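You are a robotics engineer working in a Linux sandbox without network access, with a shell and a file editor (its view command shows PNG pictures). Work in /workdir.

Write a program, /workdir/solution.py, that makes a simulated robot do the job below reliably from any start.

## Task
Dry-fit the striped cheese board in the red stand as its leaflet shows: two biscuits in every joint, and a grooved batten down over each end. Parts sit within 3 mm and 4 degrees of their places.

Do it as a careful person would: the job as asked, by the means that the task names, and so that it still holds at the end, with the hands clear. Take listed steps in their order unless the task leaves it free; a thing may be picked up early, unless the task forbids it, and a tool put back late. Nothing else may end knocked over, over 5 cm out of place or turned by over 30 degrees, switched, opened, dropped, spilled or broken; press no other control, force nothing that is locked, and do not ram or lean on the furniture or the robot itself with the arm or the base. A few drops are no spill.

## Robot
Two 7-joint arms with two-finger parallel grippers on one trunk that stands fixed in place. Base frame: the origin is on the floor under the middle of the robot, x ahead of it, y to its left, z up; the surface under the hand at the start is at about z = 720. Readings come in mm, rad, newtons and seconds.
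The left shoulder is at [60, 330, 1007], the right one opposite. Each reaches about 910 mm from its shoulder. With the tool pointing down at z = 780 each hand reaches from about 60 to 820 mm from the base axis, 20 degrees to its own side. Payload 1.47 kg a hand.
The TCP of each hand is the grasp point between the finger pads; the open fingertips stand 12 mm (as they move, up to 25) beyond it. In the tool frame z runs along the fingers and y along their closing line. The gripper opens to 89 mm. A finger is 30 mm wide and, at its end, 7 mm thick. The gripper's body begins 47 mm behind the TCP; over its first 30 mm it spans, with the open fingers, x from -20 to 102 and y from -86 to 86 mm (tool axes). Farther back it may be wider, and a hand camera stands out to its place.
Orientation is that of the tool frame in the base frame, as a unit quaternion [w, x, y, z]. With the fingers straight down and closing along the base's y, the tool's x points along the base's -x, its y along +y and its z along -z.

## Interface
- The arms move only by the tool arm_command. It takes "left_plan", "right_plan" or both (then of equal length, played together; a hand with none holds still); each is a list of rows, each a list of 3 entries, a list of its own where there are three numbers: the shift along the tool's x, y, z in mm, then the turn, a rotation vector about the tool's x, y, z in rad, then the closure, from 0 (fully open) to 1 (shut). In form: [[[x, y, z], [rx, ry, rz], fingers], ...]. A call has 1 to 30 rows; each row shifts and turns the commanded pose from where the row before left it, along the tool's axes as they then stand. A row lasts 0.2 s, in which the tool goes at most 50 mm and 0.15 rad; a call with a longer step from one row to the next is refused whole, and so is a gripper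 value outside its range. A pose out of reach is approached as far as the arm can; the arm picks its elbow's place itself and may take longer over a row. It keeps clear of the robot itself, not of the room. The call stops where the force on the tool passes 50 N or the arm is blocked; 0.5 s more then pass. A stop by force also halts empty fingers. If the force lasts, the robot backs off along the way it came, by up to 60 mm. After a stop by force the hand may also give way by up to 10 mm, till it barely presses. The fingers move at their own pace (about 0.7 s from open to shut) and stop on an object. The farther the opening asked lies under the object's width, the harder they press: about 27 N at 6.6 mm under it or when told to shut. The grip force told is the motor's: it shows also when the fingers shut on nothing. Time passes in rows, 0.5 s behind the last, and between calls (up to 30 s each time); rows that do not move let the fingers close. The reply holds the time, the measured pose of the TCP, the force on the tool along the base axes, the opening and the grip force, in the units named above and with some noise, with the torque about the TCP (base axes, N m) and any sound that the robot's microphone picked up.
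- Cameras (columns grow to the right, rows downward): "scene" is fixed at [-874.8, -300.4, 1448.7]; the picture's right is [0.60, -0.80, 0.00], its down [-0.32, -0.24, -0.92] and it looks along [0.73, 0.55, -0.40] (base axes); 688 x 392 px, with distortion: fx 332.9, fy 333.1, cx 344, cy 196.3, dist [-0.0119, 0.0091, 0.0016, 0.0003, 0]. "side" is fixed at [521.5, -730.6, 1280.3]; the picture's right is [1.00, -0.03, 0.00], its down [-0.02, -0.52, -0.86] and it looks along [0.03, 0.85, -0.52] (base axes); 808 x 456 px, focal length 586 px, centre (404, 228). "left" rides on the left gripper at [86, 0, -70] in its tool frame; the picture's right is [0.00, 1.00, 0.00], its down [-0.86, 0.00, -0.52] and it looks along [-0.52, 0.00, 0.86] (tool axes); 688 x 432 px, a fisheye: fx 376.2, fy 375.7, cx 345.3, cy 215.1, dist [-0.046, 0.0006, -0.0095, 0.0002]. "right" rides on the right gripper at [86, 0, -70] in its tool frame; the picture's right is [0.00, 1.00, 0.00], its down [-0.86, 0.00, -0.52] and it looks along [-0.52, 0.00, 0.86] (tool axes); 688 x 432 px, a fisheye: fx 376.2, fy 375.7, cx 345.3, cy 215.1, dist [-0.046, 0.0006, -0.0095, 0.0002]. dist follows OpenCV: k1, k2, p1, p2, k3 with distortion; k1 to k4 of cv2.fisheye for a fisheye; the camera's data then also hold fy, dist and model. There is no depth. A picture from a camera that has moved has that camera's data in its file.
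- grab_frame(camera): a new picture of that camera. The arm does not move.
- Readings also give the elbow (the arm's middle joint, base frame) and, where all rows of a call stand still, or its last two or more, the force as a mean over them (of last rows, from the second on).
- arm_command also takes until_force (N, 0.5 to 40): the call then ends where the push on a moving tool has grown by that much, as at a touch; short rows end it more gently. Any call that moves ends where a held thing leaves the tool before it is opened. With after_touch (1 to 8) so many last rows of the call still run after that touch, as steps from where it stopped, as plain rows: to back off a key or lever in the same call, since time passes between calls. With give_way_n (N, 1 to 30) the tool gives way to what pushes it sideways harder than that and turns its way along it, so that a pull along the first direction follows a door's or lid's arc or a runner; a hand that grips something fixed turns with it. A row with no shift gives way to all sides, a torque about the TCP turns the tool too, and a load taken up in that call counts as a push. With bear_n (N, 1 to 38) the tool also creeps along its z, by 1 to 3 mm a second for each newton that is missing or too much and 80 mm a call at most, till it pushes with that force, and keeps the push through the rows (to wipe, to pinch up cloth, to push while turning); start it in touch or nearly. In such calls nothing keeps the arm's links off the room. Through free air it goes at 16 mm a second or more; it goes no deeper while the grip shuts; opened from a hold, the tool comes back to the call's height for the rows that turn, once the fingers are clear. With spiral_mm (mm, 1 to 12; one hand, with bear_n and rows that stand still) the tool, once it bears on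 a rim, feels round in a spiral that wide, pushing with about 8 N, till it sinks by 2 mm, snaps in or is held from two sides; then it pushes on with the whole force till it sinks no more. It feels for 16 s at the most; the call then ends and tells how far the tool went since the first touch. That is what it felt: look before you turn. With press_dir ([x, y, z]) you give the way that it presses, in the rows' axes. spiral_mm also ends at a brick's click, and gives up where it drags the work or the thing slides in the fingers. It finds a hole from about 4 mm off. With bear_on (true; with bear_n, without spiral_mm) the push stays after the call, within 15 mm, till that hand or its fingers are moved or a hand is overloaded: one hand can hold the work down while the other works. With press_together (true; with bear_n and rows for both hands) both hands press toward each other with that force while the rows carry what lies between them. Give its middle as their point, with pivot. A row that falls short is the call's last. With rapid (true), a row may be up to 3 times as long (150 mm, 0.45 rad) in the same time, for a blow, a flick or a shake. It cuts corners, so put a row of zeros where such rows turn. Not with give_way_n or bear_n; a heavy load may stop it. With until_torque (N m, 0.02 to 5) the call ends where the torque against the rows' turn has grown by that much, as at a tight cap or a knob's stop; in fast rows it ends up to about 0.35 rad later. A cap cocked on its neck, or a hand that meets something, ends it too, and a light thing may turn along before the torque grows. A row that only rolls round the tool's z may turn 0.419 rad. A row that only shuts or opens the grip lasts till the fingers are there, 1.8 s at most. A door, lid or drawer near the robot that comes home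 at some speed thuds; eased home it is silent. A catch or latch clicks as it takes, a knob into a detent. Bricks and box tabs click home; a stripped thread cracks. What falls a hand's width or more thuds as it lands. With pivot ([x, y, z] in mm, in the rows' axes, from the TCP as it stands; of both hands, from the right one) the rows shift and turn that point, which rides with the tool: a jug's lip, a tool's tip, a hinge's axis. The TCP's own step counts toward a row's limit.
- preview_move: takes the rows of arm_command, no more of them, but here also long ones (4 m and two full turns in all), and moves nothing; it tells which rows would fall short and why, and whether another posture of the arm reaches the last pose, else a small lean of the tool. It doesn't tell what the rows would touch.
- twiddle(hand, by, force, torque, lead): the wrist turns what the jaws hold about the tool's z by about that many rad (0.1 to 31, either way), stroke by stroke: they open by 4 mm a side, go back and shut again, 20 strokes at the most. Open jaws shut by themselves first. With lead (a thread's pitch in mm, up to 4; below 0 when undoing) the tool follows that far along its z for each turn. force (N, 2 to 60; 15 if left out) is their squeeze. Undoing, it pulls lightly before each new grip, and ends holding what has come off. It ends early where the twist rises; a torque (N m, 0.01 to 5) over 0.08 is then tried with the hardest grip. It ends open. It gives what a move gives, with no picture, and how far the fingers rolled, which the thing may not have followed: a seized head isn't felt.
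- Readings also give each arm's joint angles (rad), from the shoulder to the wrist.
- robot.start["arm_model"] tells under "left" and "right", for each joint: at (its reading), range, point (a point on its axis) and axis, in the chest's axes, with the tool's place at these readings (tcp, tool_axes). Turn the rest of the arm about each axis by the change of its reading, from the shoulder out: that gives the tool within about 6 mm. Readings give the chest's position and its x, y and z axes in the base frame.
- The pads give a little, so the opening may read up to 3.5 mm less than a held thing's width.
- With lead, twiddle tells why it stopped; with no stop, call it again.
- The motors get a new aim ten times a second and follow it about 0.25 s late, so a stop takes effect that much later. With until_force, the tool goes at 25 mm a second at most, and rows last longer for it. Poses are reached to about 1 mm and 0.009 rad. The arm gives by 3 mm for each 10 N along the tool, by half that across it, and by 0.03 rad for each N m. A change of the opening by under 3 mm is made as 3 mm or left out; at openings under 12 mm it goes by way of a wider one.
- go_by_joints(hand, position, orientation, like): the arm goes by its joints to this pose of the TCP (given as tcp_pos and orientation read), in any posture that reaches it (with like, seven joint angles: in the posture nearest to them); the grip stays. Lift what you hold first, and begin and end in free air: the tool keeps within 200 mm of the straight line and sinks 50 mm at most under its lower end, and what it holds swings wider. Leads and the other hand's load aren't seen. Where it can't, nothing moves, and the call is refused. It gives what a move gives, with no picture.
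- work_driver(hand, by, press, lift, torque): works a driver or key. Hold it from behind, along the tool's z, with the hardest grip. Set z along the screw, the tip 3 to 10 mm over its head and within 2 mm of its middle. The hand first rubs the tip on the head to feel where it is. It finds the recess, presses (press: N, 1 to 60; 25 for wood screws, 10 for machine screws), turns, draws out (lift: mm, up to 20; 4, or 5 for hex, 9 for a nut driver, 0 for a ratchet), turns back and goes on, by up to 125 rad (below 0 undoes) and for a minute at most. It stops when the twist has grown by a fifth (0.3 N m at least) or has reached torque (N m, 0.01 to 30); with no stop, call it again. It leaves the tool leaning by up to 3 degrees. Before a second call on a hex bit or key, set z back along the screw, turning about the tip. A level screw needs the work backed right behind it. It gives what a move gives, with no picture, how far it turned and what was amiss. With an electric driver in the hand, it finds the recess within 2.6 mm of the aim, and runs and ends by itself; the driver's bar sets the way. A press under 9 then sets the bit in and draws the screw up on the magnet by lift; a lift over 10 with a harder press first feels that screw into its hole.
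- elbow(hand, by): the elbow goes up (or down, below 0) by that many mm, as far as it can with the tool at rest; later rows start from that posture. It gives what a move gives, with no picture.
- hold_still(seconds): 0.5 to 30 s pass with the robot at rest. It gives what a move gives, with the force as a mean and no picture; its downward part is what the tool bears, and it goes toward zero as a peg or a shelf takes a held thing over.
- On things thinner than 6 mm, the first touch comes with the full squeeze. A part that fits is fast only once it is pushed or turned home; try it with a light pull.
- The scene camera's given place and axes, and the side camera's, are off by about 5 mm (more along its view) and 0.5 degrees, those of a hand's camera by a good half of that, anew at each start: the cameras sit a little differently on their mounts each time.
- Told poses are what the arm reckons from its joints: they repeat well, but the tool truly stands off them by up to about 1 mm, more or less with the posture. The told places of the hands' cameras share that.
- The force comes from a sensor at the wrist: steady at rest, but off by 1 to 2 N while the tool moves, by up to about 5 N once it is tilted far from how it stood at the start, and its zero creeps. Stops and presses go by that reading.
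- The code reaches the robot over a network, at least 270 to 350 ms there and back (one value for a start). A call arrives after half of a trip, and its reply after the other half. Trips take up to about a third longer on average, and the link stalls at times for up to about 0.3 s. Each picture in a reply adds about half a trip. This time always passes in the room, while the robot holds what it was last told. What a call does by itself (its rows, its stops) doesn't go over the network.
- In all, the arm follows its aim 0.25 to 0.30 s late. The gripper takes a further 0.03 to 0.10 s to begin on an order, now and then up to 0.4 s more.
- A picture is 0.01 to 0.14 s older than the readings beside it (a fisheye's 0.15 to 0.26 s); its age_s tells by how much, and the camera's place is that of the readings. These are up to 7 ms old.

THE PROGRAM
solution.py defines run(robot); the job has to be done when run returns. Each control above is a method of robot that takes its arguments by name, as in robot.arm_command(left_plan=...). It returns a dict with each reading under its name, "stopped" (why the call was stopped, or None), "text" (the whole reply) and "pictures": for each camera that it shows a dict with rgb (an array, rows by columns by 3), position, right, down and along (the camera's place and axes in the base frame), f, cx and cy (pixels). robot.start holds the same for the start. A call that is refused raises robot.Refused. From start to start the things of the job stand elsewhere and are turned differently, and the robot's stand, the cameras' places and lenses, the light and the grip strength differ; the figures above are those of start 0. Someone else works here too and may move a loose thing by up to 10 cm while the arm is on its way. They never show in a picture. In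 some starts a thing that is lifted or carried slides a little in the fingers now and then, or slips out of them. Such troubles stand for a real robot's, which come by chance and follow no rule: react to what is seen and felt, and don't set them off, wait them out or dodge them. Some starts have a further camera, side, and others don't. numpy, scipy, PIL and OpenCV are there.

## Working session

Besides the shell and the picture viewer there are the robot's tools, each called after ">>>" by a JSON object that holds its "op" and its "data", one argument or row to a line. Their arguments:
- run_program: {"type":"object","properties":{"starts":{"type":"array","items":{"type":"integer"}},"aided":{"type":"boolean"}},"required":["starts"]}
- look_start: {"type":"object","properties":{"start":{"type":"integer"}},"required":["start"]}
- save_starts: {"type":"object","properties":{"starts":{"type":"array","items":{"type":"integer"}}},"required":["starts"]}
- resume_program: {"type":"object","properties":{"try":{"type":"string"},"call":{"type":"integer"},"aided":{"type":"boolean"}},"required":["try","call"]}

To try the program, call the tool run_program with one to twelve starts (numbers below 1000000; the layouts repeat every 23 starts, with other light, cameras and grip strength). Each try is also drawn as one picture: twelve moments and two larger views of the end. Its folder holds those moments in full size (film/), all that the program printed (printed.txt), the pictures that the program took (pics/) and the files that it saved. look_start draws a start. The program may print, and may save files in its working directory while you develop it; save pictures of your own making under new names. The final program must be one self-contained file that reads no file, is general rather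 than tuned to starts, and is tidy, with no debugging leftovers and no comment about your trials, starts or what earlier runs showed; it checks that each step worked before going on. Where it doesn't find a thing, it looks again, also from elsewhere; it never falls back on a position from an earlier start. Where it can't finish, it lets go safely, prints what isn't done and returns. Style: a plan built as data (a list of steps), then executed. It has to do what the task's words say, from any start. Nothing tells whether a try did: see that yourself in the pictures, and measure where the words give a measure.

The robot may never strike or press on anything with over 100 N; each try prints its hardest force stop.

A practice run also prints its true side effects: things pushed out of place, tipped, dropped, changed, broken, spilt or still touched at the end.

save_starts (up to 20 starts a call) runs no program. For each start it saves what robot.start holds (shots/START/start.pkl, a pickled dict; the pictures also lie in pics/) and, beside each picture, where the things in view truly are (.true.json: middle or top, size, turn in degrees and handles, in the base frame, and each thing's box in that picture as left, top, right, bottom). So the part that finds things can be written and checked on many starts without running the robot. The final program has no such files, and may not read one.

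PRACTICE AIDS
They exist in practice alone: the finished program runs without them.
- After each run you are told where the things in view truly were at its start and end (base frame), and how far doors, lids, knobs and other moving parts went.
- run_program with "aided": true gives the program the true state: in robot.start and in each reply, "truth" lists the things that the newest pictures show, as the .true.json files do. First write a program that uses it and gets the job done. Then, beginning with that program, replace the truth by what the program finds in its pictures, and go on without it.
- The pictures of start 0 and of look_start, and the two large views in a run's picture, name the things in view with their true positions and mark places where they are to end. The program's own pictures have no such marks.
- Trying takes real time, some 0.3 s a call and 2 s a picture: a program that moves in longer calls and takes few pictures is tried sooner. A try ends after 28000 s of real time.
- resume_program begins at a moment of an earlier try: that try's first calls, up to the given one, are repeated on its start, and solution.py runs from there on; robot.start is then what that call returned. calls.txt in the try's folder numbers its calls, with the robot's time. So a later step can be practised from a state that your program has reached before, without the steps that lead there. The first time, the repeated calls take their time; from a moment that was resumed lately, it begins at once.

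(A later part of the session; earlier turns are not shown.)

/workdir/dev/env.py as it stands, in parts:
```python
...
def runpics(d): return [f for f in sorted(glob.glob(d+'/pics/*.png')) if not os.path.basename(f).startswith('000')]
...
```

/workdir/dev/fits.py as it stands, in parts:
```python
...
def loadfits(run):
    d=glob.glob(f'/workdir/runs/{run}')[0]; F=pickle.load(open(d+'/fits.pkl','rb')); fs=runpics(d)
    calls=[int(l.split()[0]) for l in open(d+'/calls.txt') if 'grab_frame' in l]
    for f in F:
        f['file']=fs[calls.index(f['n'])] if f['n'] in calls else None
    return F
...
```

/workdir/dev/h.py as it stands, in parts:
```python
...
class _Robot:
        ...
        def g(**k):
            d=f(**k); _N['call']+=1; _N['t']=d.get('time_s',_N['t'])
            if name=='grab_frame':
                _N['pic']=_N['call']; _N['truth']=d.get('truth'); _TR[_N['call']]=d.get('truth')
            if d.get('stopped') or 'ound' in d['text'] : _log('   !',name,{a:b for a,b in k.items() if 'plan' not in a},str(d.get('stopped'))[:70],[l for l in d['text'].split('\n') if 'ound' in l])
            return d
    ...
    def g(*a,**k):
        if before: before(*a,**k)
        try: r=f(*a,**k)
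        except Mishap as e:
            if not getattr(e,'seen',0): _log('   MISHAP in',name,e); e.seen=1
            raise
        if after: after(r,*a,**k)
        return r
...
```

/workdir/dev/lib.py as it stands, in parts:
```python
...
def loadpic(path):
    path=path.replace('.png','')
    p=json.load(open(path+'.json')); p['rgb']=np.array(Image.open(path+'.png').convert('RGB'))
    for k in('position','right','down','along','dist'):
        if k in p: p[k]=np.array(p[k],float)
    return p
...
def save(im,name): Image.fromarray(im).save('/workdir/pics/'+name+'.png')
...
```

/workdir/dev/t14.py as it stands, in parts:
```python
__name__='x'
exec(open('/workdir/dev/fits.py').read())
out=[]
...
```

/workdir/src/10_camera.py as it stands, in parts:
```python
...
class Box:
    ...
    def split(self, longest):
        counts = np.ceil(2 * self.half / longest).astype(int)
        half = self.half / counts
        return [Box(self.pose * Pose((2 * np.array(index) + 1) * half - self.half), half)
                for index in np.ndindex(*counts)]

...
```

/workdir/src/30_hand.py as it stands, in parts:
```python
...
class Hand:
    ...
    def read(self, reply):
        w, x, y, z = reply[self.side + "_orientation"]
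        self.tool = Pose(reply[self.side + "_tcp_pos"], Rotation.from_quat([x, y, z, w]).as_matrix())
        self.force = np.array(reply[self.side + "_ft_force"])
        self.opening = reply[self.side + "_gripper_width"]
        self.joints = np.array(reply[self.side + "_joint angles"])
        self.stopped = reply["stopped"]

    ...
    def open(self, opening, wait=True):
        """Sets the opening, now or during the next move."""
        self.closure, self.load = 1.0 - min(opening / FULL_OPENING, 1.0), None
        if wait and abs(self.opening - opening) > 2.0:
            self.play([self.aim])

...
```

View /workdir/pics/a1.png

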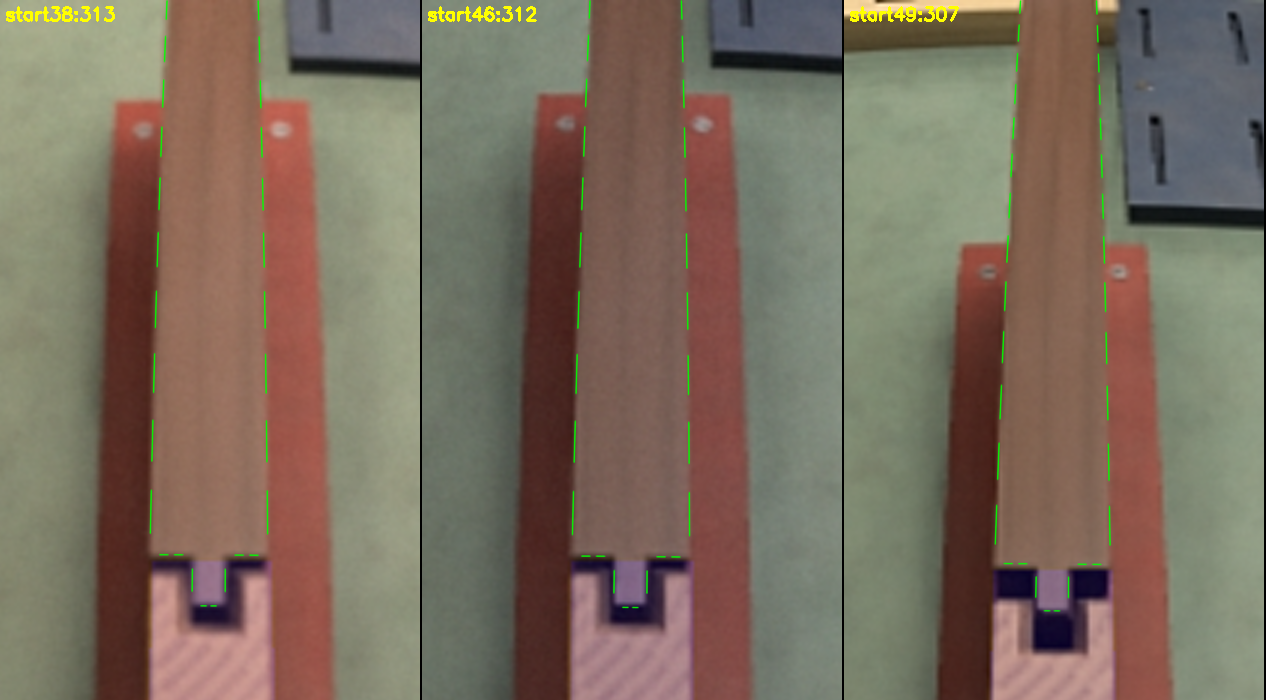

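```bash
cd /workdir; for s in 49 26; do echo "== $s"; grep SURVEY runs/015_start$s/log.txt | head -1 | cut -c1-60; awk '/STEP stave/{f=1} /STEP (left|right)/{f=0} f' runs/015_start$s/log.txt | awk '/STEP/{print} /shut/{g=1} /STEP/{g=0} g' | grep -v "settle\|arm_command\|lower" | cut -c1-110 | cut -c13- | awk '/STEP/{buf=""; } {print}' | grep -v "^ *shut" | tail -n 62; done
```

```text
== 49
  11   25.3 SURVEY stand [724.6 -99.9 730. ] 90.1 [('che', [
STEP stave 1, the slotted walnut stave
    travel right [ 679.1 -115.5  797.4] az90 pi0 le38 miss 1.0 q [-0.4  1.   0.7  1.5  0.1  0.7 -1
      fit stave pic 23 d[ 0.4  0.1 -0.2] r[-0.  2. -3.] q0.93 
      fit stand pic 23 d[-0.4 -0.5  0. ] r[ 0.  0. -1.] q1.00 
   aim d[-0.4 -0.5  0. ] r[ 0.  0. -1.]
    feel True [0.3 0.3 6.2] f [-0.1 -1.2  1.2] w 18.0
    travel right [ 722.2 -150.3  863.2] az90 pi0 le38 miss 0.7 q [-0.4  1.   0.7  1.3  0.1  1.  -1
      fit stand pic 29 d[-0.5 -0.8 -0.4] r[-1.  0. -2.] q1.00 
      fit stave pic 29 d[ 0.6 -0.3  0.2] r[-0.  0.  1.] q0.97 
   check [ 0.6 -0.3  0.2]
STEP stave 2, the maple stave
    travel right [ 678.9 -115.7  833.4] az90 pi0 le38 miss 1.1 q [ 0.3  0.7 -0.2  1.5  1.   1.1 -2
      fit stave pic 72 d[-0.1  0.   0.1] r[-0.  0. -1.] q1.00 
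      fit stave pic 72 d[-0.6 -0.3  0.3] r[-0.  0.  2.] q1.00 
   aim d[-0.6 -0.3  0. ] r[-0.  0.  2.]
    feel True [0.5 0.4 5.6] f [ 0.2 -0.9  0.4] w 18.0
    travel right [ 722.8 -150.1  897.4] az90 pi0 le38 miss 0.6 q [ 0.2  0.8 -0.2  1.2  0.9  1.3 -1
      fit stand pic 79 d[-0.5 -0.6 -0.4] r[-1. -0. -2.] q1.00 
      fit stave pic 79 d[ 0.2 -0.2 -0.2] r[ 0. -0.  9.] q1.00 
   check [ 0.2 -0.2 -0.2]
STEP stave 3, the cherry stave
    travel left [678.6 -55.5 869.9] az-90 pi0 le38 miss 2.4 q [-0.   1.   0.7  1.3  0.1  0.8 -1.3]
      fit stave pic 121 d[0.  0.1 0.1] r[-0. -0. -4.] q0.00 
      fit stave pic 121 d[10.   0.   0.8] r[-0. -4. -4.] q0.00 
      fit stave pic 121 d[ 0.5 -1.3  0.3] r[-0. -0. -0.] q1.00 
   aim d[ 0.5 -1.3 -0. ] r[-0. -0. -0.]
    feel True [1.1 0.1 6.2] f [ 0.5 -0.2 -0.3] w 18.0
    travel left [724.8 -50.  937. ] az-90 pi0 le38 miss 1.3 q [ 0.1  1.1  0.6  0.8  0.1  1.1 -1.2]
      fit stand pic 129 d[ 0.7 -0.4  0.2] r[-0.  0. -2.] q1.00 
      fit stave pic 129 d[-0.5 -0.8  0. ] r[-0. -0.  2.] q0.83 
   check [-0.5 -0.8  0. ]
STEP stave 4, the maple stave
    travel right [ 679.  -115.6  899. ] az90 pi0 le38 miss 0.9 q [ 0.3  0.7 -0.3  1.4  0.9  1.2 -1
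      fit stave pic 172 d[ 0.3 -0.  -0. ] r[ 0. -1. -1.] q1.00 
      fit stave pic 172 d[-0.2 -1.6  0.2] r[-0.  0.  3.] q1.00 
   aim d[ 0.2  1.6 -0. ] r[ 0. -0.  3.]
    feel True [0.5 0.2 6.1] f [ 0.  -1.1  0.8] w 18.0
    travel right [ 724.2 -149.6  965. ] az91 pi0 le38 miss 0.6 q [ 0.2  0.8 -0.3  1.1  0.9  1.4 -1
      fit stand pic 180 d[-0.9 -0.9 -0.1] r[ 0. -0. -2.] q1.00 
      fit stave pic 180 d[-0.5  0.9 -0.5] r[-0.  0.  9.] q1.00 
   check [ 0.5 -0.9 -0.5]
STEP stave 5, the plain walnut stave
    travel left [679.1 -65.8 931.1] az-90 pi0 le50 miss 1.0 q [-0.3  1.2  1.2  1.3 -0.3  0.8 -1.1]
      fit stave pic 226 d[0.4 0.  0.1] r[0. 1. 1.] q1.00 
      fit stave pic 226 d[-0.4 -1.6  0.3] r[-0.  0. -2.] q0.67 
   aim d[0.4 1.6 0. ] r[ 0. -0. -2.]
    feel False [ 0.5 -0.2  6.1] f [0.1 0.5 4.4] w 18.0
    travel left [726.2 -29.2 991.8] az-90 pi0 le50 miss 0.6 q [-0.2  1.2  1.2  0.9 -0.2  1.1 -1.2]
      fit stand pic 234 d[ 1.  -1.  -0.9] r[ 0. -1. -1.] q1.00 
      fit stave pic 234 d[2.1 1.  0.4] r[-0. -1. -4.] q0.97 
   check [-2.1 -1.   0.4]
    travel left [681.5 -29.  992.6] az-90 pi0 le50 miss 0.5 q [-0.4  1.1  1.2  1.3 -0.2  0.9 -1.1]
      fit stand pic 236 d[ 0.6 -0.2  0.3] r[-0.  0. -3.] q1.00 
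      fit stave pic 236 d[2.1 1.6 0.3] r[ 0.  0. -2.] q0.67 
   check [-2.1 -1.6  0.3]
    travel left [727.1 -67.  933.1] az-90 pi0 le50 miss 0.9 q [-0.1  1.3  1.1  0.9 -0.2  1.  -1.2]
    feel False [ 0.4 -0.  -0.6] f [ 1.2 -0.3 -1.5] w 29.7
    feel False [ 0.5 -0.2  5.8] f [0.3 0.4 5.5] w 18.0
    travel left [727.6 -27.3 992.1] az-90 pi0 le50 miss 0.6 q [-0.2  1.2  1.1  0.9 -0.2  1.1 -1.2]
      fit stand pic 246 d[ 0.7 -1.5  0.8] r[-0.  0.  1.] q1.00 
      fit stave pic 246 d[-0.4  0.8  0. ] r[ 0.  0. -5.] q0.97 
   check [ 0.4 -0.8  0. ]
== 26
  11   24.9 SURVEY stand [ 725.2 -100.   730. ] 89.9 [('pla'
STEP stave 1, the slotted walnut stave
    travel right [ 680. -116.  798.] az90 pi0 le38 miss 0.6 q [-0.3  0.9  0.7  1.5  0.2  0.7 -1.6]
      fit stave pic 23 d[ 0.4  0.  -0.1] r[-1.  0.  1.] q0.67 
      fit stand pic 23 d[-0.3 -0.6 -0. ] r[-1. -1.  3.] q1.00 
   aim d[-0.3 -0.6  0. ] r[-0. -0.  3.]
    feel True [ 0.1  0.6 15.5] f [0.  0.3 0.6] w 17.8
    feel True [0.6 0.5 5.9] f [ 0.3 -0.1  1.8] w 17.8
    travel right [ 724.2 -148.5  865.1] az90 pi0 le38 miss 0.2 q [-0.3  0.9  0.7  1.3  0.2  1.  -1
      fit stand pic 35 d[-0.7 -0.4  0.8] r[-0.  0.  0.] q1.00 
      fit stave pic 35 d[ 0.7 -0.4 -0.3] r[-0.  0.  2.] q1.00 
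   check [ 0.7 -0.4 -0.3]
STEP stave 2, the maple stave
    travel right [ 679.5 -114.8  832.1] az90 pi0 le39 miss 1.3 q [ 0.3  0.8 -0.2  1.5  1.   1.1 -2
      fit stave pic 78 d[ 0.3 -0.   0.1] r[0. 0. 2.] q0.67 
      fit stave pic 78 d[-0.1 -0.7  0.3] r[-0. -0.  3.] q1.00 
   aim d[-0.1 -0.7 -0. ] r[-0. -0.  3.]
    feel True [0.3 0.5 6. ] f [1.  0.5 1.4] w 17.8
    travel right [ 724.6 -149.   898.4] az90 pi0 le38 miss 1.0 q [ 0.2  0.8 -0.3  1.2  0.9  1.3 -1
      fit stand pic 86 d[-1.1 -0.1  0.7] r[0. 0. 1.] q1.00 
      fit stave pic 86 d[ 0.8 -1.1 -0.3] r[-0. -1.  3.] q0.97 
   check [ 0.8 -1.1 -0.3]
STEP stave 3, the cherry stave
    travel left [679.  -54.5 867.9] az-90 pi0 le38 miss 1.5 q [-0.   1.   0.7  1.3  0.1  0.8 -1.3]
      fit stave pic 129 d[ 0.   0.1 -0. ] r[-0.  0. -3.] q0.00 
      fit stave pic 129 d[-9.9  0.1 -0.2] r[-0.  8. -3.] q0.00 
      fit stave pic 129 d[ 0.8 -1.   0.3] r[-0. -0.  0.] q1.00 
   aim d[ 0.8 -1.  -0. ] r[-0. -0.  0.]
    feel True [ 0.7 -0.7  6.3] f [-0.2 -0.4  0.7] w 17.8
    travel left [723.4 -49.2 935. ] az-90 pi0 le38 miss 0.8 q [ 0.1  1.1  0.7  0.8  0.   1.1 -1.2]
      fit stand pic 137 d[ 0.3 -1.  -0. ] r[ 0. -0.  2.] q1.00 
      fit stave pic 137 d[-1.4 -1.  -0. ] r[-0.  1.  0.] q1.00 
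   check [-1.4 -1.  -0. ]
STEP stave 4, the maple stave
    travel right [ 679.7 -115.5  900. ] az90 pi0 le38 miss 1.2 q [ 0.4  0.7 -0.4  1.4  1.   1.2 -1
      fit stave pic 181 d[-0.8  0.   0.1] r[ 0. -1.  2.] q0.67 
      fit stave pic 181 d[ 0.2 -1.8 -0.3] r[-0.  0. -0.] q1.00 
   aim d[-0.2  1.8 -0. ] r[ 0. -0. -0.]
    feel False [-0.2 -0.1  5.7] f [ 0.3 -0.2  7.6] w 17.8
    travel right [ 725.5 -147.1  967.2] az90 pi0 le38 miss 0.8 q [ 0.2  0.8 -0.3  1.1  0.9  1.4 -1
      fit stand pic 189 d[-1.1 -0.2  1. ] r[-0.  0. -1.] q0.95 
      fit stave pic 189 d[-1.3  1.4 -0.5] r[ 0. -0. -3.] q1.00 
   check [ 1.3 -1.4 -0.5]
STEP stave 5, the plain walnut stave
    posture left [-0.1 -0.3 -0.1  2.1  0.   0.9 -0.2] like [-0.1 -0.3 -0.1  2.1  0.   0.9 -0.2]
    travel left [680.7 -79.9 930.3] az-90 pi0 le56 miss 0.8 q [ 0.3  0.8  0.1  1.2  1.1  1.  -1.8]
      fit stave pic 239 d[-0.8  0.1  0. ] r[0. 1. 0.] q1.00 
      fit stave pic 239 d[ 0.4 -1.9 -0. ] r[-0. -0. -3.] q0.67 
   aim d[-0.4  1.9 -0. ] r[ 0.  0. -3.]
    feel False [-0.2 -0.   6.2] f [-0.4 -0.2  5.7] w 17.8
    travel left [725.6 -19.7 982.7] az-90 pi0 le56 miss 1.0 q [ 0.2  0.9  0.1  1.   1.   1.2 -1.7]
      fit stand pic 245 d[ 0.9 -0.9 -1.3] r[-0. -1.  4.] q1.00 
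      fit stave pic 245 d[0.3 1.4 0.4] r[ 0.  0. -6.] q0.97 
   check [-0.3 -1.4  0.4]
```

```bash
cd /workdir; for s in 49 26 40 33 41; do echo "== $s"; awk '/STEP right batten/{f=1} /STEP left batten/{f=0} /RECOVER/{f=0} f' runs/015_start$s/log.txt | awk '/shut/{g=1} g' | grep -v "settle\|arm_command\|lower" | cut -c1-115 | cut -c1-5,13- | head -24; done
```

```text
== 49
 253     shut w 18.0 f [-0.2 -0.7  0.6] err [-0.1  1.1 -0.3]
 255     travel right [ 680.  -216.3 1038.6] az90 pi0 le30 miss 0.7 q [ 0.1  0.5 -0.1  1.2  0.6  1.5 -1.7]
 256       fit batten pic 256 d[0.6 0.3 0.6] r[-1. -1. -3.] q0.75 
 256       fit stave pic 256 d[-0.6 -1.9  0. ] r[ 0. -0. -2.] q0.97 
 256    aim d[-0.6 -1.7 -0. ] r[ 0. -0. -2.]
 259     feel False [-0.5  0.6 -1. ] f [-0.5 -0.5 -0.2] w 18.0
 262     feel True [-0.2 -0.3 16.7] f [-0.8 -0.4  0. ] w 18.0
 266     feel True [0.6 0.1 6.6] f [-0.5 -0.7  1.2] w 18.0
 269     travel right [ 724.1 -239.9  959.9] az90 pi0 le30 miss 1.4 q [ 0.   0.8 -0.1  1.1  0.6  1.4 -1.8]
 270       fit stave pic 270 d[-0.4 -1.4  0.2] r[ 0. -0. -2.] q1.00 
 270       fit batten pic 270 d[-0.6  0.3 -1.4] r[-0. -0.  1.] q0.88 
 270    check [-0.6  0.3 -1.4]
== 26
 252     shut w 17.8 f [1.4 0.5 1. ] err [-0.3  0.4  0.2]
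 254     travel right [ 679.3 -217.6 1039.5] az90 pi0 le30 miss 1.0 q [ 0.1  0.5 -0.2  1.2  0.6  1.5 -1.7]
 255       fit batten pic 255 d[0.3 0.3 1.4] r[-1. -0.  3.] q0.62 
 255       fit stave pic 255 d[-1.2 -1.8 -0. ] r[-0. -0.  2.] q1.00 
 255    aim d[-1.2 -2.  -0. ] r[-0. -0.  2.]
 258     feel False [-0.6 -0.1 -1. ] f [0.7 0.6 0.7] w 17.8
 262     feel True [ 0.7  0.2 17.9] f [0.3 0.5 1.1] w 17.8
 266     feel True [0.5 0.7 7.4] f [1.3 0.8 1.3] w 17.8
 269     travel right [ 726.3 -239.5  962.2] az90 pi0 le30 miss 0.8 q [ 0.1  0.8 -0.2  1.   0.7  1.4 -1.8]
 270       fit stave pic 270 d[ 0.2 -1.5 -0.3] r[-0. -1.  5.] q1.00 
 270       fit batten pic 270 d[-1.5  0.3  0.4] r[-0. -0.  3.] q0.88 
 270    check [-1.5  0.3  0.4]
== 40
 253     shut w 18.0 f [ 0.3 -0.4  0.6] err [ 0.4  0.5 -0.5]
 255     travel right [ 679.9  -70.9 1060.9] az90 pi0 le42 miss 1.4 q [ 0.1  0.6  0.1  1.2  0.7  1.3 -1.5]
 256       fit batten pic 256 d[-0.2 -0.1  0.6] r[ 0. -0. 10.] q0.57 
 256       fit stave pic 256 d[0.3 0.5 0.2] r[  0.   0. -12.] q1.00 
 256    aim d[0.3 1.7 0. ] r[  0.   0. -12.]
 261     feel False [ 1.3  1.  -0.9] f [ 0.4 -0.1 -0.1] w 18.0
 265     feel True [1.2 0.8 6.1] f [ 0.8 -0.2  1.4] w 18.0
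 268     travel right [ 723.5 -102.8  956. ] az90 pi0 le42 miss 1.8 q [ 0.1  0.8  0.1  1.1  0.7  1.2 -1.7]
 269       fit stave pic 269 d[ 0.8  0.5 -0.1] r[ -0.   0. -11.] q1.00 
 269       fit batten pic 269 d[ 0.3 -0.1  0.2] r[ 0. -0. 16.] q0.88 
 269    check [ 0.3 -0.1  0.2]
== 33
 254     shut w 18.0 f [ 0.  -0.3  0. ] err [ 0.2  0.2 -0.4]
 256     travel right [ 680.9 -121.7 1049.3] az90 pi0 le42 miss 0.7 q [ 0.1  0.5 -0.   1.2  0.8  1.4 -1.7]
 257       fit batten pic 257 d[0. 0. 0.] r[0. 0. 0.] q0.00 
 257       fit stave pic 257 d[-0.4 -2.1 -0. ] r[ 0. -0.  3.] q0.91 
 257    aim d[-0.4 -2.4 -0. ] r[ 0. -0.  3.]
 261     feel True [ 0.6  1.5 24.4] f [ 0.  -0.1  0.1] w 18.0
 265     feel True [-0.1  0.5 23.1] f [-0.2  0.1  0.2] w 18.0
 269     feel True [ 0.6  0.4 24. ] f [-0.2  0.   0.1] w 18.0
 272     feel True [ 0.3  0.7 23.2] f [0.  0.  0.2] w 18.0
 275     feel True [ 0.8  0.2 24. ] f [-0.3 -0.2  0.5] w 18.0
 277     travel right [ 680.1 -121.  1049.3] az90 pi0 le42 miss 1.5 q [ 0.1  0.5  0.   1.2  0.7  1.4 -1.6]
 278       fit batten pic 278 d[0. 0. 0.] r[0. 0. 0.] q0.00 
 278       fit stave pic 278 d[ 6.9 -1.3  1.3] r[ 0. -1.  2.] q0.42 
 278    aim d[ 6.9 -1.5 -0. ] r[ 0. -0.  2.]
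 281     feel True [ 0.   0.7 22.2] f [-0.4  0.1  0.3] w 18.0
 285     feel True [ 1.   0.7 22.1] f [-0.2  0.1 -0.1] w 18.0
 289     feel True [-0.2  1.2 22. ] f [-0.4  0.2  0.3] w 18.0
 293     feel True [ 0.9  0.5 22.3] f [-0.1  0.1  0.1] w 18.0
 297     feel True [ 0.2  0.1 23.4] f [-0.2  0.   0.1] w 18.0
 298    MISHAP in fit the batten does not go in
== 41
 268     shut w 18.0 f [-0.4 -0.3  0.1] err [-0.  -0.4 -0.4]
 270     travel right [ 679.2 -122.7 1061.2] az90 pi0 le42 miss 0.8 q [ 0.1  0.5 -0.1  1.2  0.8  1.4 -1.6]
 271       fit batten pic 271 d[-0.7  0.1  0.9] r[-0. -0.  2.] q0.50 
 271       fit stave pic 271 d[-0.2 -2.4  0.1] r[0. 0. 8.] q0.94 
 271    aim d[-0.2 -3.3  0. ] r[0. 0. 8.]
 276     feel False [-0.6  0.3 -0.7] f [-0.2 -0.3 -0.6] w 18.0
 280     feel True [-0.2  0.3 16.7] f [-2.  -0.8 -1.1] w 18.0
 283     feel True [-0.4  0.8 16.7] f [-1.3 -0.3 -0.4] w 18.0
 287     feel True [-0.3  0.2 17.7] f [-2.8 -0.2 -0.5] w 18.4
 291     feel True [-0.4  0.4 16.7] f [-1.1 -0.4 -0.6] w 18.0
 293     feel True [ 0.1  0.7 18.5] f [-1.4  0.3 -0.1] w 18.0
 296     feel True [ 0.3  0.2 18.5] f [ 0.   0.  -0.2] w 18.0
 300     feel True [ 0.7 -0.2 18.6] f [-2.7 -0.1 -0.2] w 18.4
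 303     feel True [-0.3  0.3 18.2] f [-0.5 -0.3 -0.2] w 18.0
 307     feel True [-0.   0.4 18.3] f [-1.6 -0.1 -0.7] w 18.4
 309     travel right [ 678.3 -122.9 1060.2] az90 pi0 le42 miss 1.7 q [ 0.   0.5  0.1  1.2  0.7  1.4 -1.6]
 310       fit batten pic 310 d[ 1.6 -0.2 -0.2] r[0. 0. 7.] q0.29 
 310       fit stave pic 310 d[ 3.  -0.8  0. ] r[ 0. -0. 14.] q0.91 
 310    aim d[ 3.  -2.3 -0. ] r[ 0. -0. 14.]
 315     feel False [ 0.3  0.6 -0.4] f [-0.4 -0.5 -0.7] w 18.0
 318     feel True [ 0.   0.7 17.9] f [-0.2 -0.2 -0.4] w 18.0
 320     feel True [ 0.5  1.2 17.8] f [-0.2  0.   0.2] w 18.0
 324     feel True [-0.4  0.6 17.6] f [-1.3 -0.3  0. ] w 18.4
 328     feel True [ 0.3  0.4 17.4] f [-0.3  0.  -0.1] w 18.0
```

```bash
cd /workdir; cat > dev/raw.py <<'E'
# dev/raw.py RUN:call ... : raw pictures side by side (env S scale, X0,X1,Y0,Y1 crop)
__name__='x'
exec(open('/workdir/dev/fits.py').read())
ims=[]; g=lambda k,d:int(os.environ.get(k,d))
for a in sys.argv[1:]:
    r,n=a.split(':'); d=glob.glob(f'/workdir/runs/{r}')[0]; fs=runpics(d)
    calls=[int(l.split()[0]) for l in open(d+'/calls.txt') if 'grab_frame' in l]
    im=np.asarray(loadpic(fs[calls.index(int(n))])['rgb']).astype(np.uint8)[g('Y0',0):g('Y1',432),g('X0',0):g('X1',688)]
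    s=float(os.environ.get('S',1)); im=cv2.resize(im,None,fx=s,fy=s,interpolation=cv2.INTER_CUBIC); cv2.putText(im,a[4:],(5,20),0,.6,(255,255,0),2); ims.append(im)
save(hst(ims),'a')
E
S=1.5 X0=230 X1=520 python3 dev/raw.py 015_start33:257 015_start33:278 015_start41:271; awk '/STEP right batten/{f=1} f' runs/015_start33/log.txt | head -16 | cut -c1-130
```

```text
 244  445.1 STEP right batten
 248  455.2     posture right [-0.1 -0.3 -0.1  2.2  0.   0.9 -0.2] like [-0.1 -0.3 -0.1  2.1  0.   0.9 -0.2]
 249  458.9     travel right [ 731.2 -360.7  948. ] az91 pi0 le42 miss 0.8 q [-0.3  1.  -0.1  0.7  0.8  1.7 -1.9]
 250  458.9       fit batten pic 250 d[-5.7 -2.8  1. ] r[  0.   0. -59.] q0.50 
 250  458.9       fit batten pic 250 d[-5.1 -3.9 -0.3] r[ 0. -0. 60.] q0.38 
 250  458.9       fit batten pic 250 d[-0.4  1.8 -0.5] r[  0.   0. 514.] q0.88 
 250  458.9       fit batten pic 250 d[ 0.6  1.8 -0.5] r[  0.   0. -10.] q0.88 
 250  458.9       fit batten pic 250 d[ 1.   0.9 -0.5] r[   0.    0. -472.] q0.69 
 250  458.9       fit batten pic 250 d[ 0.2  4.9 -1. ] r[   0.    0. -148.] q0.31 
 250  458.9   take batten [ 730.2 -311.4  811. ] yaw 89.4 right tilt 0
 251  461.3     travel right [ 729.9 -329.8  932.4] az89 pi0 le42 miss 0.4 q [-0.2  0.9 -0.1  0.9  0.8  1.6 -1.9]
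 252  461.3       fit batten pic 252 d[ 0.1  0.4 -0.5] r[ 0. -0. 17.] q0.88 
 253  466.2     feel False [ 0.1  0.4 -0.8] f [-0.1 -0.2  0. ] w 29.9
 254  467.5     shut w 18.0 f [ 0.  -0.3  0. ] err [ 0.2  0.2 -0.4]
 256  471.9     travel right [ 680.9 -121.7 1049.3] az90 pi0 le42 miss 0.7 q [ 0.1  0.5 -0.   1.2  0.8  1.4 -1.7]
 257  471.9       fit batten pic 257 d[0. 0. 0.] r[0. 0. 0.] q0.00 
```

View /workdir/pics/a.png

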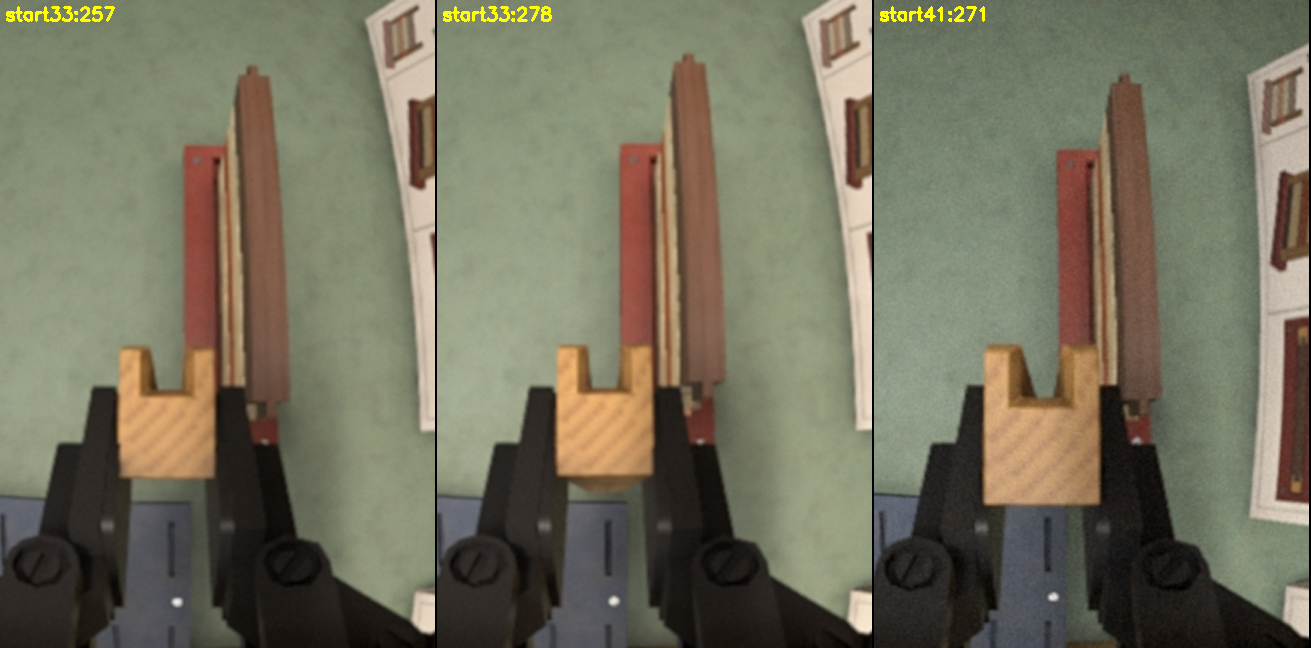

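```bash
cd /workdir; for s in 49 26 40 23; do echo "== $s"; awk '/STEP left batten/{f=1} /RECOVER/{f=0} f' runs/015_start$s/log.txt | tac | awk '{print} /shut/{exit}' | tac | grep -v "settle\|arm_command\|lower" | cut -c1-115 | cut -c1-5,13- | head -20; done; S=2 W=420 H=864 python3 dev/fits.py 015_start49 294 270
```

```text
== 49
 291     shut w 18.0 f [ 1.3 -0.1 -0.7] err [-0.4  0.4 -0.5]
 293     travel left [ 678.9   25.1 1060.3] az-90 pi0 le54 miss 1.0 q [-0.4  0.7  0.9  1.3  0.4  1.  -1.4]
 294       fit batten pic 294 d[-0.8 -0.1  0.4] r[0. 0. 0.] q0.62 
 294       fit stave pic 294 d[-3.5 -1.6  0.1] r[-0. -0. -3.] q0.67 
 294    aim d[3.5 2.  0. ] r[ 0.  0. -3.]
 299     feel False [-0.1  0.6 -0. ] f [ 0.8 -0.1 -1.9] w 18.0
 303     feel True [ 0.4 -0.1  6.8] f [ 0.8 -0.2 -1.1] w 18.0
 306     travel left [726.5  58.9 946.1] az-90 pi0 le54 miss 1.9 q [-0.3  1.   0.9  1.2  0.3  1.  -1.5]
 307       fit stave pic 307 d[-4.8 -1.2 -0.1] r[  0.   0. -11.] q0.00 
 307    MISHAP in see_fitted the board is not to be seen clearly
 328 STEP left batten
 328    MISHAP in fit no batten is to be seen
 347 STEP left batten
 347    MISHAP in fit no batten is to be seen
 366 STEP left batten
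 366    MISHAP in fit no batten is to be seen
 385 STEP left batten
 385    MISHAP in fit no batten is to be seen
== 26
 293     shut w 17.8 f [ 0.3 -0.3 -0.9] err [-0.  -0.3 -0. ]
 295     travel left [ 681.1   23.7 1060.2] az-90 pi0 le53 miss 2.2 q [ 0.3  0.6 -0.1  1.2  1.   1.3 -1.7]
 296       fit batten pic 296 d[-1.5 -0.2  0.1] r[0. 0. 1.] q0.62 
 296       fit stave pic 296 d[-1.1 -2.4  0.1] r[-0. -0.  2.] q0.67 
 296    aim d[1.1 2.2 0. ] r[0. 0. 2.]
 301     feel False [-0.1  1.1  1. ] f [-1.9 -0.6  0.2] w 17.8
 305     feel True [ 0.1 -0.8 16.4] f [-0.9 -0.2 -0.3] w 18.5
 309     feel True [ 0.1 -0.9 16.9] f [-1.6 -0.5 -0.8] w 18.5
 313     feel True [ 0.5 -0.7  6.2] f [-0.1 -0.5 -0.2] w 17.8
 316     travel left [726.   62.2 944.6] az-90 pi0 le53 miss 0.9 q [ 0.2  0.8 -0.1  1.1  1.   1.3 -1.8]
 317       fit stave pic 317 d[-1.8 -0.9 -0.2] r[ 0.  0. -6.] q1.00 
 317       fit batten pic 317 d[-3.3 -0.1  1.3] r[ 0.  0. -1.] q0.80 
 317    check [3.3 0.1 1.3]
 318     travel left [680.5  62.3 943.4] az-90 pi0 le53 miss 1.5 q [ 0.2  0.7 -0.1  1.4  1.1  1.2 -1.9]
 319       fit stave pic 319 d[-1.9 -0.6  0. ] r[ 0. -0. -7.] q1.00 
 319       fit batten pic 319 d[-2.3  0.2 -1. ] r[0. 0. 3.] q0.75 
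 319    check [ 2.3 -0.2 -1. ]
== 40
 291     shut w 18.0 f [ 1.1 -0.8  0.2] err [-2.6  0.3 -1.3]
 293     travel left [ 679.   171.2 1060.2] az-90 pi0 le42 miss 2.2 q [-0.5  0.7  0.9  1.2  0.2  1.3 -1.5]
 294       fit batten pic 294 d[-0.4 -0.3  0.5] r[0. 0. 1.] q0.67 
 294       fit stave pic 294 d[-1.2 -0.1  0.5] r[ -0.   0. -10.] q0.55 
 294    aim d[ 1.2  1.1 -0. ] r[  0.  -0. -10.]
 298     feel False [-0.2 -0.7  0.5] f [-0.5 -0.2 -0.4] w 18.0
 302     feel True [-0.4 -0.7 16.6] f [-0.2  0.5  0. ] w 18.0
 305     feel True [-0.4 -0.2 16.5] f [-0.5 -0.4  0.4] w 18.0
 309     feel True [ 0.3 -0.4  6.6] f [ 0.7 -0.8  1. ] w 18.0
 312     travel left [726.6 198.  949.4] az-91 pi0 le42 miss 0.8 q [-0.5  0.9  0.8  1.1  0.1  1.2 -1.6]
 313       fit stave pic 313 d[-2.7  0.6 -0.1] r[ 0.  0. -8.] q1.00 
 313       fit batten pic 313 d[-2.4 -0.2  1.1] r[ 0.  0. -6.] q0.75 
 313    check [2.4 0.2 1.1]
== 23
 403     shut w 18.0 f [-0.5 -0.6 -0.5] err [ 0.7 -0.3 -0.1]
 406     posture left [-1.7  0.2  1.6  2.  -0.3  0.9 -0. ] like [-0.1 -0.3 -0.1  2.1  0.   0.9 -0.2]
 407     travel left [ 680.7  172.5 1061.7] az-90 pi0 le42 miss 1.5 q [-0.7  1.   1.4  1.2 -0.3  1.3 -1.2]
 408       fit batten pic 408 d[ 0.3  0.1 -0. ] r[-0.  0.  1.] q0.67 
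 408       fit stave pic 408 d[0.1 0.  1.5] r[-0.  1. 10.] q0.88 
 408    aim d[-0.  -1.1 -0. ] r[ 0. -0. 10.]
 413     feel False [ 1.3  0.8 -0.9] f [-1.  -0.6 -1. ] w 18.0
 417     feel False [ 0.7 -0.4  5.4] f [-1.3  1.4  6.1] w 18.0
 420     travel left [723.4 205.2 958.9] az-89 pi0 le42 miss 0.0 q [-0.7  1.2  1.3  1.2 -0.4  1.2 -1.3]
 421       fit stave pic 421 d[-0.9 -0.  -0.2] r[-0. -0.  7.] q1.00 
 421       fit batten pic 421 d[-0.1  0.4 -0.2] r[-0. -0.  6.] q0.75 
 421    check [ 0.1 -0.4 -0.2]
```

View /workdir/pics/a.png

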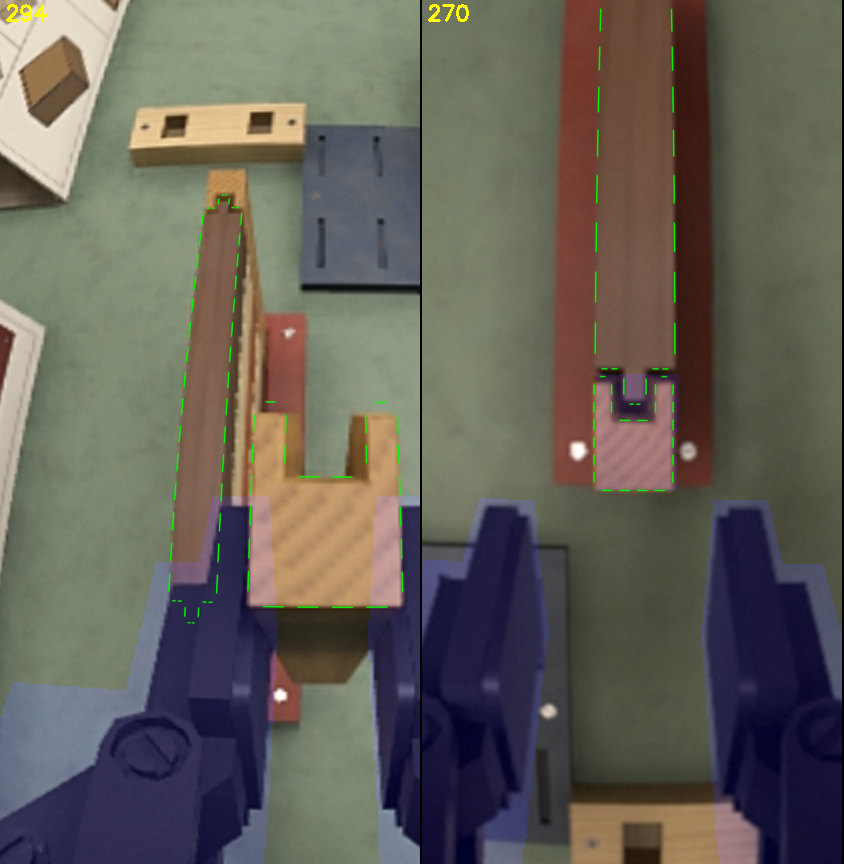

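```bash
cd /workdir; grep -n -B4 -m2 "MISHAP" runs/015_start42/log.txt | cut -c1-150; grep -A22 -m1 PUTBACK runs/015_start42/log.txt | grep -v "settle\|arm_command" | cut -c1-130; echo; grep -B3 "MISHAP" runs/015_start28/log.txt | cut -c1-150;  grep "SURVEY" runs/015_start28/log.txt | cut -c1-330; echo; awk '/STEP left batten/{f=1} /RECOVER/{f=0} f' runs/015_start23/log.txt | grep -A32 "aim d" | grep -v "settle\|arm_command\|lower" | cut -c1-100 | head -14
```

```text
54-  54  109.0     shut w 4.0 f [ 0.4 -0.7  0.2] err [-0.4  0.3 -0.3]
55-  56  116.4     travel right [754.9 -59.8 847.4] az90 pi0 le24 miss 1.2 q [-0.   1.3  1.   0.6 -0.6  1.3 -1.2]
56-  57  116.4       fit biscuit pic 57 d[-0.1  0.5 -0. ] r[-0.  0.  1.] q1.00 
57-  57  116.4       fit stave pic 57 d[0.  0.7 0. ] r[-0. -1.  5.] q0.00 
58:  57  116.4    MISHAP in take_aim the board is not to be seen clearly
--
78-  82  169.9     shut w 4.0 f [ 0.4 -0.7 -0.3] err [-1.1 -0.4  0.2]
79-  84  177.6     travel right [752.4 -60.  848.2] az90 pi0 le24 miss 1.8 q [-0.   1.2  0.8  0.7 -0.4  1.2 -1.2]
80-  85  177.6       fit biscuit pic 85 d[-0.2  0.5 -0. ] r[-0.  0.  1.] q1.00 
81-  85  177.6       fit stave pic 85 d[0.  0.5 0.1] r[-0. -0.  3.] q0.00 
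82:  85  177.6    MISHAP in take_aim the board is not to be seen clearly
  57  116.4 PUTBACK
  59  124.5     travel right [ 730.6 -188.6  798.3] az-90 pi0 le24 miss 0.6 q [ 0.3  1.2  0.1  0.7 -0.5  1.4  2. ]
  62  130.1     feel True [0.8 0.1 5.8] f [ 0.5 -0.6  0.7] w 4.0
  62  130.1    lower -> -0.2
  66  138.2     travel right [ 578.2 -349.7 1020.3] az0 pi0 le42 miss 2.3 q [ 0.2 -0.3 -0.3  2.5 -0.1  0.2  0.1]
  68  141.3     travel right [ 579.2 -120.5 1020.7] az0 pi0 le42 miss 1.2 q [ 0.  -0.1  0.4  2.2 -0.7  0.4  1. ]
  72  148.5     travel left [ 579.7  400.2 1019.7] az0 pi0 le42 miss 1.0 q [-0.6 -0.2  0.4  2.4  0.7  0.3 -0.7]
  74  151.5     travel left [ 579.2  169.7 1018.6] az0 pi0 le42 miss 2.2 q [-0.9 -0.4  1.2  2.4  0.3  0.3  0.1]
  75  151.5 SURVEY stand [775.1  -0.4 730. ] 90.0 [('pla', [649.0, 302.0, 737.0], 3), ('map', [711.0, 190.0, 737.0], 164), ('map',
  75  151.5 STEP right biscuit of joint 1
  77  164.0     travel right [ 724.9 -169.9  816. ] az-90 pi0 le24 miss 1.7 q [ 0.4  1.2 -0.2  0.7 -0.2  1.4  2. ]
  78  164.0       fit biscuit pic 78 d[0.3 0.7 2. ] r[-0.  0. -9.] q1.00 
  78  164.0   take biscuit [ 730.7 -196.3  737.3] yaw -90.5 right tilt 0
  79  166.2     travel right [ 729.7 -189.6  785. ] az-91 pi0 le24 miss 1.3 q [ 0.4  1.2 -0.2  0.8 -0.2  1.3  2. ]
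  80  166.2       fit biscuit pic 80 d[-0.1  0.2 -0.8] r[  0.   0. -16.] q0.50 
  81  168.6     feel False [-0.9 -0.3  0.7] f [ 0.2 -0.7 -0.1] w 15.6
  82  169.9     shut w 4.0 f [ 0.4 -0.7 -0.3] err [-1.1 -0.4  0.2]
  84  177.6     travel right [752.4 -60.  848.2] az90 pi0 le24 miss 1.8 q [-0.   1.2  0.8  0.7 -0.4  1.2 -1.2]
  85  177.6       fit biscuit pic 85 d[-0.2  0.5 -0. ] r[-0.  0.  1.] q1.00 
  85  177.6       fit stave pic 85 d[0.  0.5 0.1] r[-0. -0.  3.] q0.00 
  85  177.6    MISHAP in take_aim the board is not to be seen clearly

  65  133.9 STEP stave 2, the maple stave
  66  138.4     travel left [637.3 272.9 849.7] az-6 pi0 le38 miss 1.0 q [ 0.1  0.3  0.   2.3 -0.  -0.2 -0. ]
  67  138.4       fit stave pic 67 d[-1.5  1.4  0.1] r[-0.  0. -7.] q0.25 
  67  138.4    MISHAP in fit the maple stave is not where it was seen
--
  79  157.5 STEP stave 2, the maple stave
  81  168.9     travel left [638.5 272.6 849.9] az-6 pi0 le38 miss 1.1 q [ 0.1  0.3 -0.1  2.3 -0.3 -0.2  0.3]
  82  168.9       fit stave pic 82 d[ 1.1 -0.2  0.4] r[-0. -1. -2.] q0.33 
  82  168.9    MISHAP in fit the maple stave is not where it was seen
  11   25.0 SURVEY stand [725.6  50.7 730. ] 90.1 [('slo', [684.0, 313.0, 737.0], 0), ('che', [795.0, 119.0, 737.0], 90), ('pla', [679.0, 387.0, 737.0], 16), ('map', [588.0, 152.0, 737.0], 49), ('map', [689.0, 267.0, 737.0], 174), ('bis', [682.0, -234.0, 737.0], -90), ('bis', [550.0, -234.0, 737.0], -90), ('bis', [638.0, -234.0,
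  79  157.5 SURVEY stand [725.6  50.7 730. ] 90.1 [('che', [796.0, 119.0, 737.0], 90), ('pla', [680.0, 387.0, 737.0], 16), ('map', [588.0, 152.0, 737.0], 49), ('map', [690.0, 266.0, 737.0], 174), ('bis', [550.0, -234.0, 737.0], -90), ('bis', [550.0, -144.0, 737.0], -90), ('bis', [638.0, -234.0, 737.0], -90), ('bis', [638.0, -146
  93  186.1 SURVEY stand [725.6  50.7 730. ] 90.1 [('che', [794.0, 118.0, 737.0], 90), ('pla', [680.0, 387.0, 737.0], 16), ('map', [588.0, 152.0, 737.0], 49), ('map', [680.0, 268.0, 737.0], 174), ('bis', [550.0, -234.0, 737.0], -90), ('bis', [550.0, -144.0, 737.0], -90), ('bis', [638.0, -234.0, 737.0], -90), ('bis', [594.0, -234

 293  540.4    aim d[-4.4  1.8 -0. ] r[-0. -0. -6.]
 298  554.7     feel False [ 0.  -0.2  2.3] f [-2.2 -0.2 -0.6] w 18.0
 302  562.3     feel True [-0.  -0.7 17.6] f [-0.9 -0.3 -0.8] w 18.0
 306  569.2     feel True [-0.5 -0.6 17.8] f [-1.6 -0.6 -0.4] w 18.0
 310  576.1     feel True [ 0.4  0.2 17.5] f [-1.3 -0.6  0.2] w 18.0
 314  582.9     feel True [ 0.2  0.2 17.5] f [-1.2 -0.6  0.1] w 18.0
 318  589.8     feel True [-0.1  0.3 17.4] f [-1.1 -0.5  0. ] w 18.0
 322  596.6     feel True [-0.3 -0.4 17.7] f [-2.6 -0.3 -0.8] w 18.4
 326  603.5     feel True [ 0.6 -0.9 17.6] f [-0.7 -0.5  0.1] w 18.0
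--
 337  623.5    aim d[-2.6  0.8 -0. ] r[ 0. -0. -0.]
 341  635.4     feel False [-0.1 -1.5 -1. ] f [-0.7 -0.4 -1. ] w 18.0
 345  642.3     feel True [ 0.1  0.1 17.1] f [-1.1 -0.6 -0.1] w 18.0
 349  649.1     feel True [-0.2 -0.6 17.3] f [-1.3 -0.4  0.1] w 18.0
```

```bash
cd /workdir; S=2 W=400 H=864 python3 dev/fits.py 015_start28 67 82; cp pics/a.png pics/a1.png;  S=2 W=400 H=864 python3 dev/fits.py 015_start42 57; cp pics/a.png pics/a2.png; S=2 W=400 H=864 python3 dev/fits.py 015_start23 293; python3 -c "
from PIL import Image; import numpy as np
Image.fromarray(np.hstack([np.asarray(Image.open('pics/'+n+'.png').convert('RGB')) for n in ('a1','a2','a')])).save('pics/b.png')"
```

```text
(no output)
```

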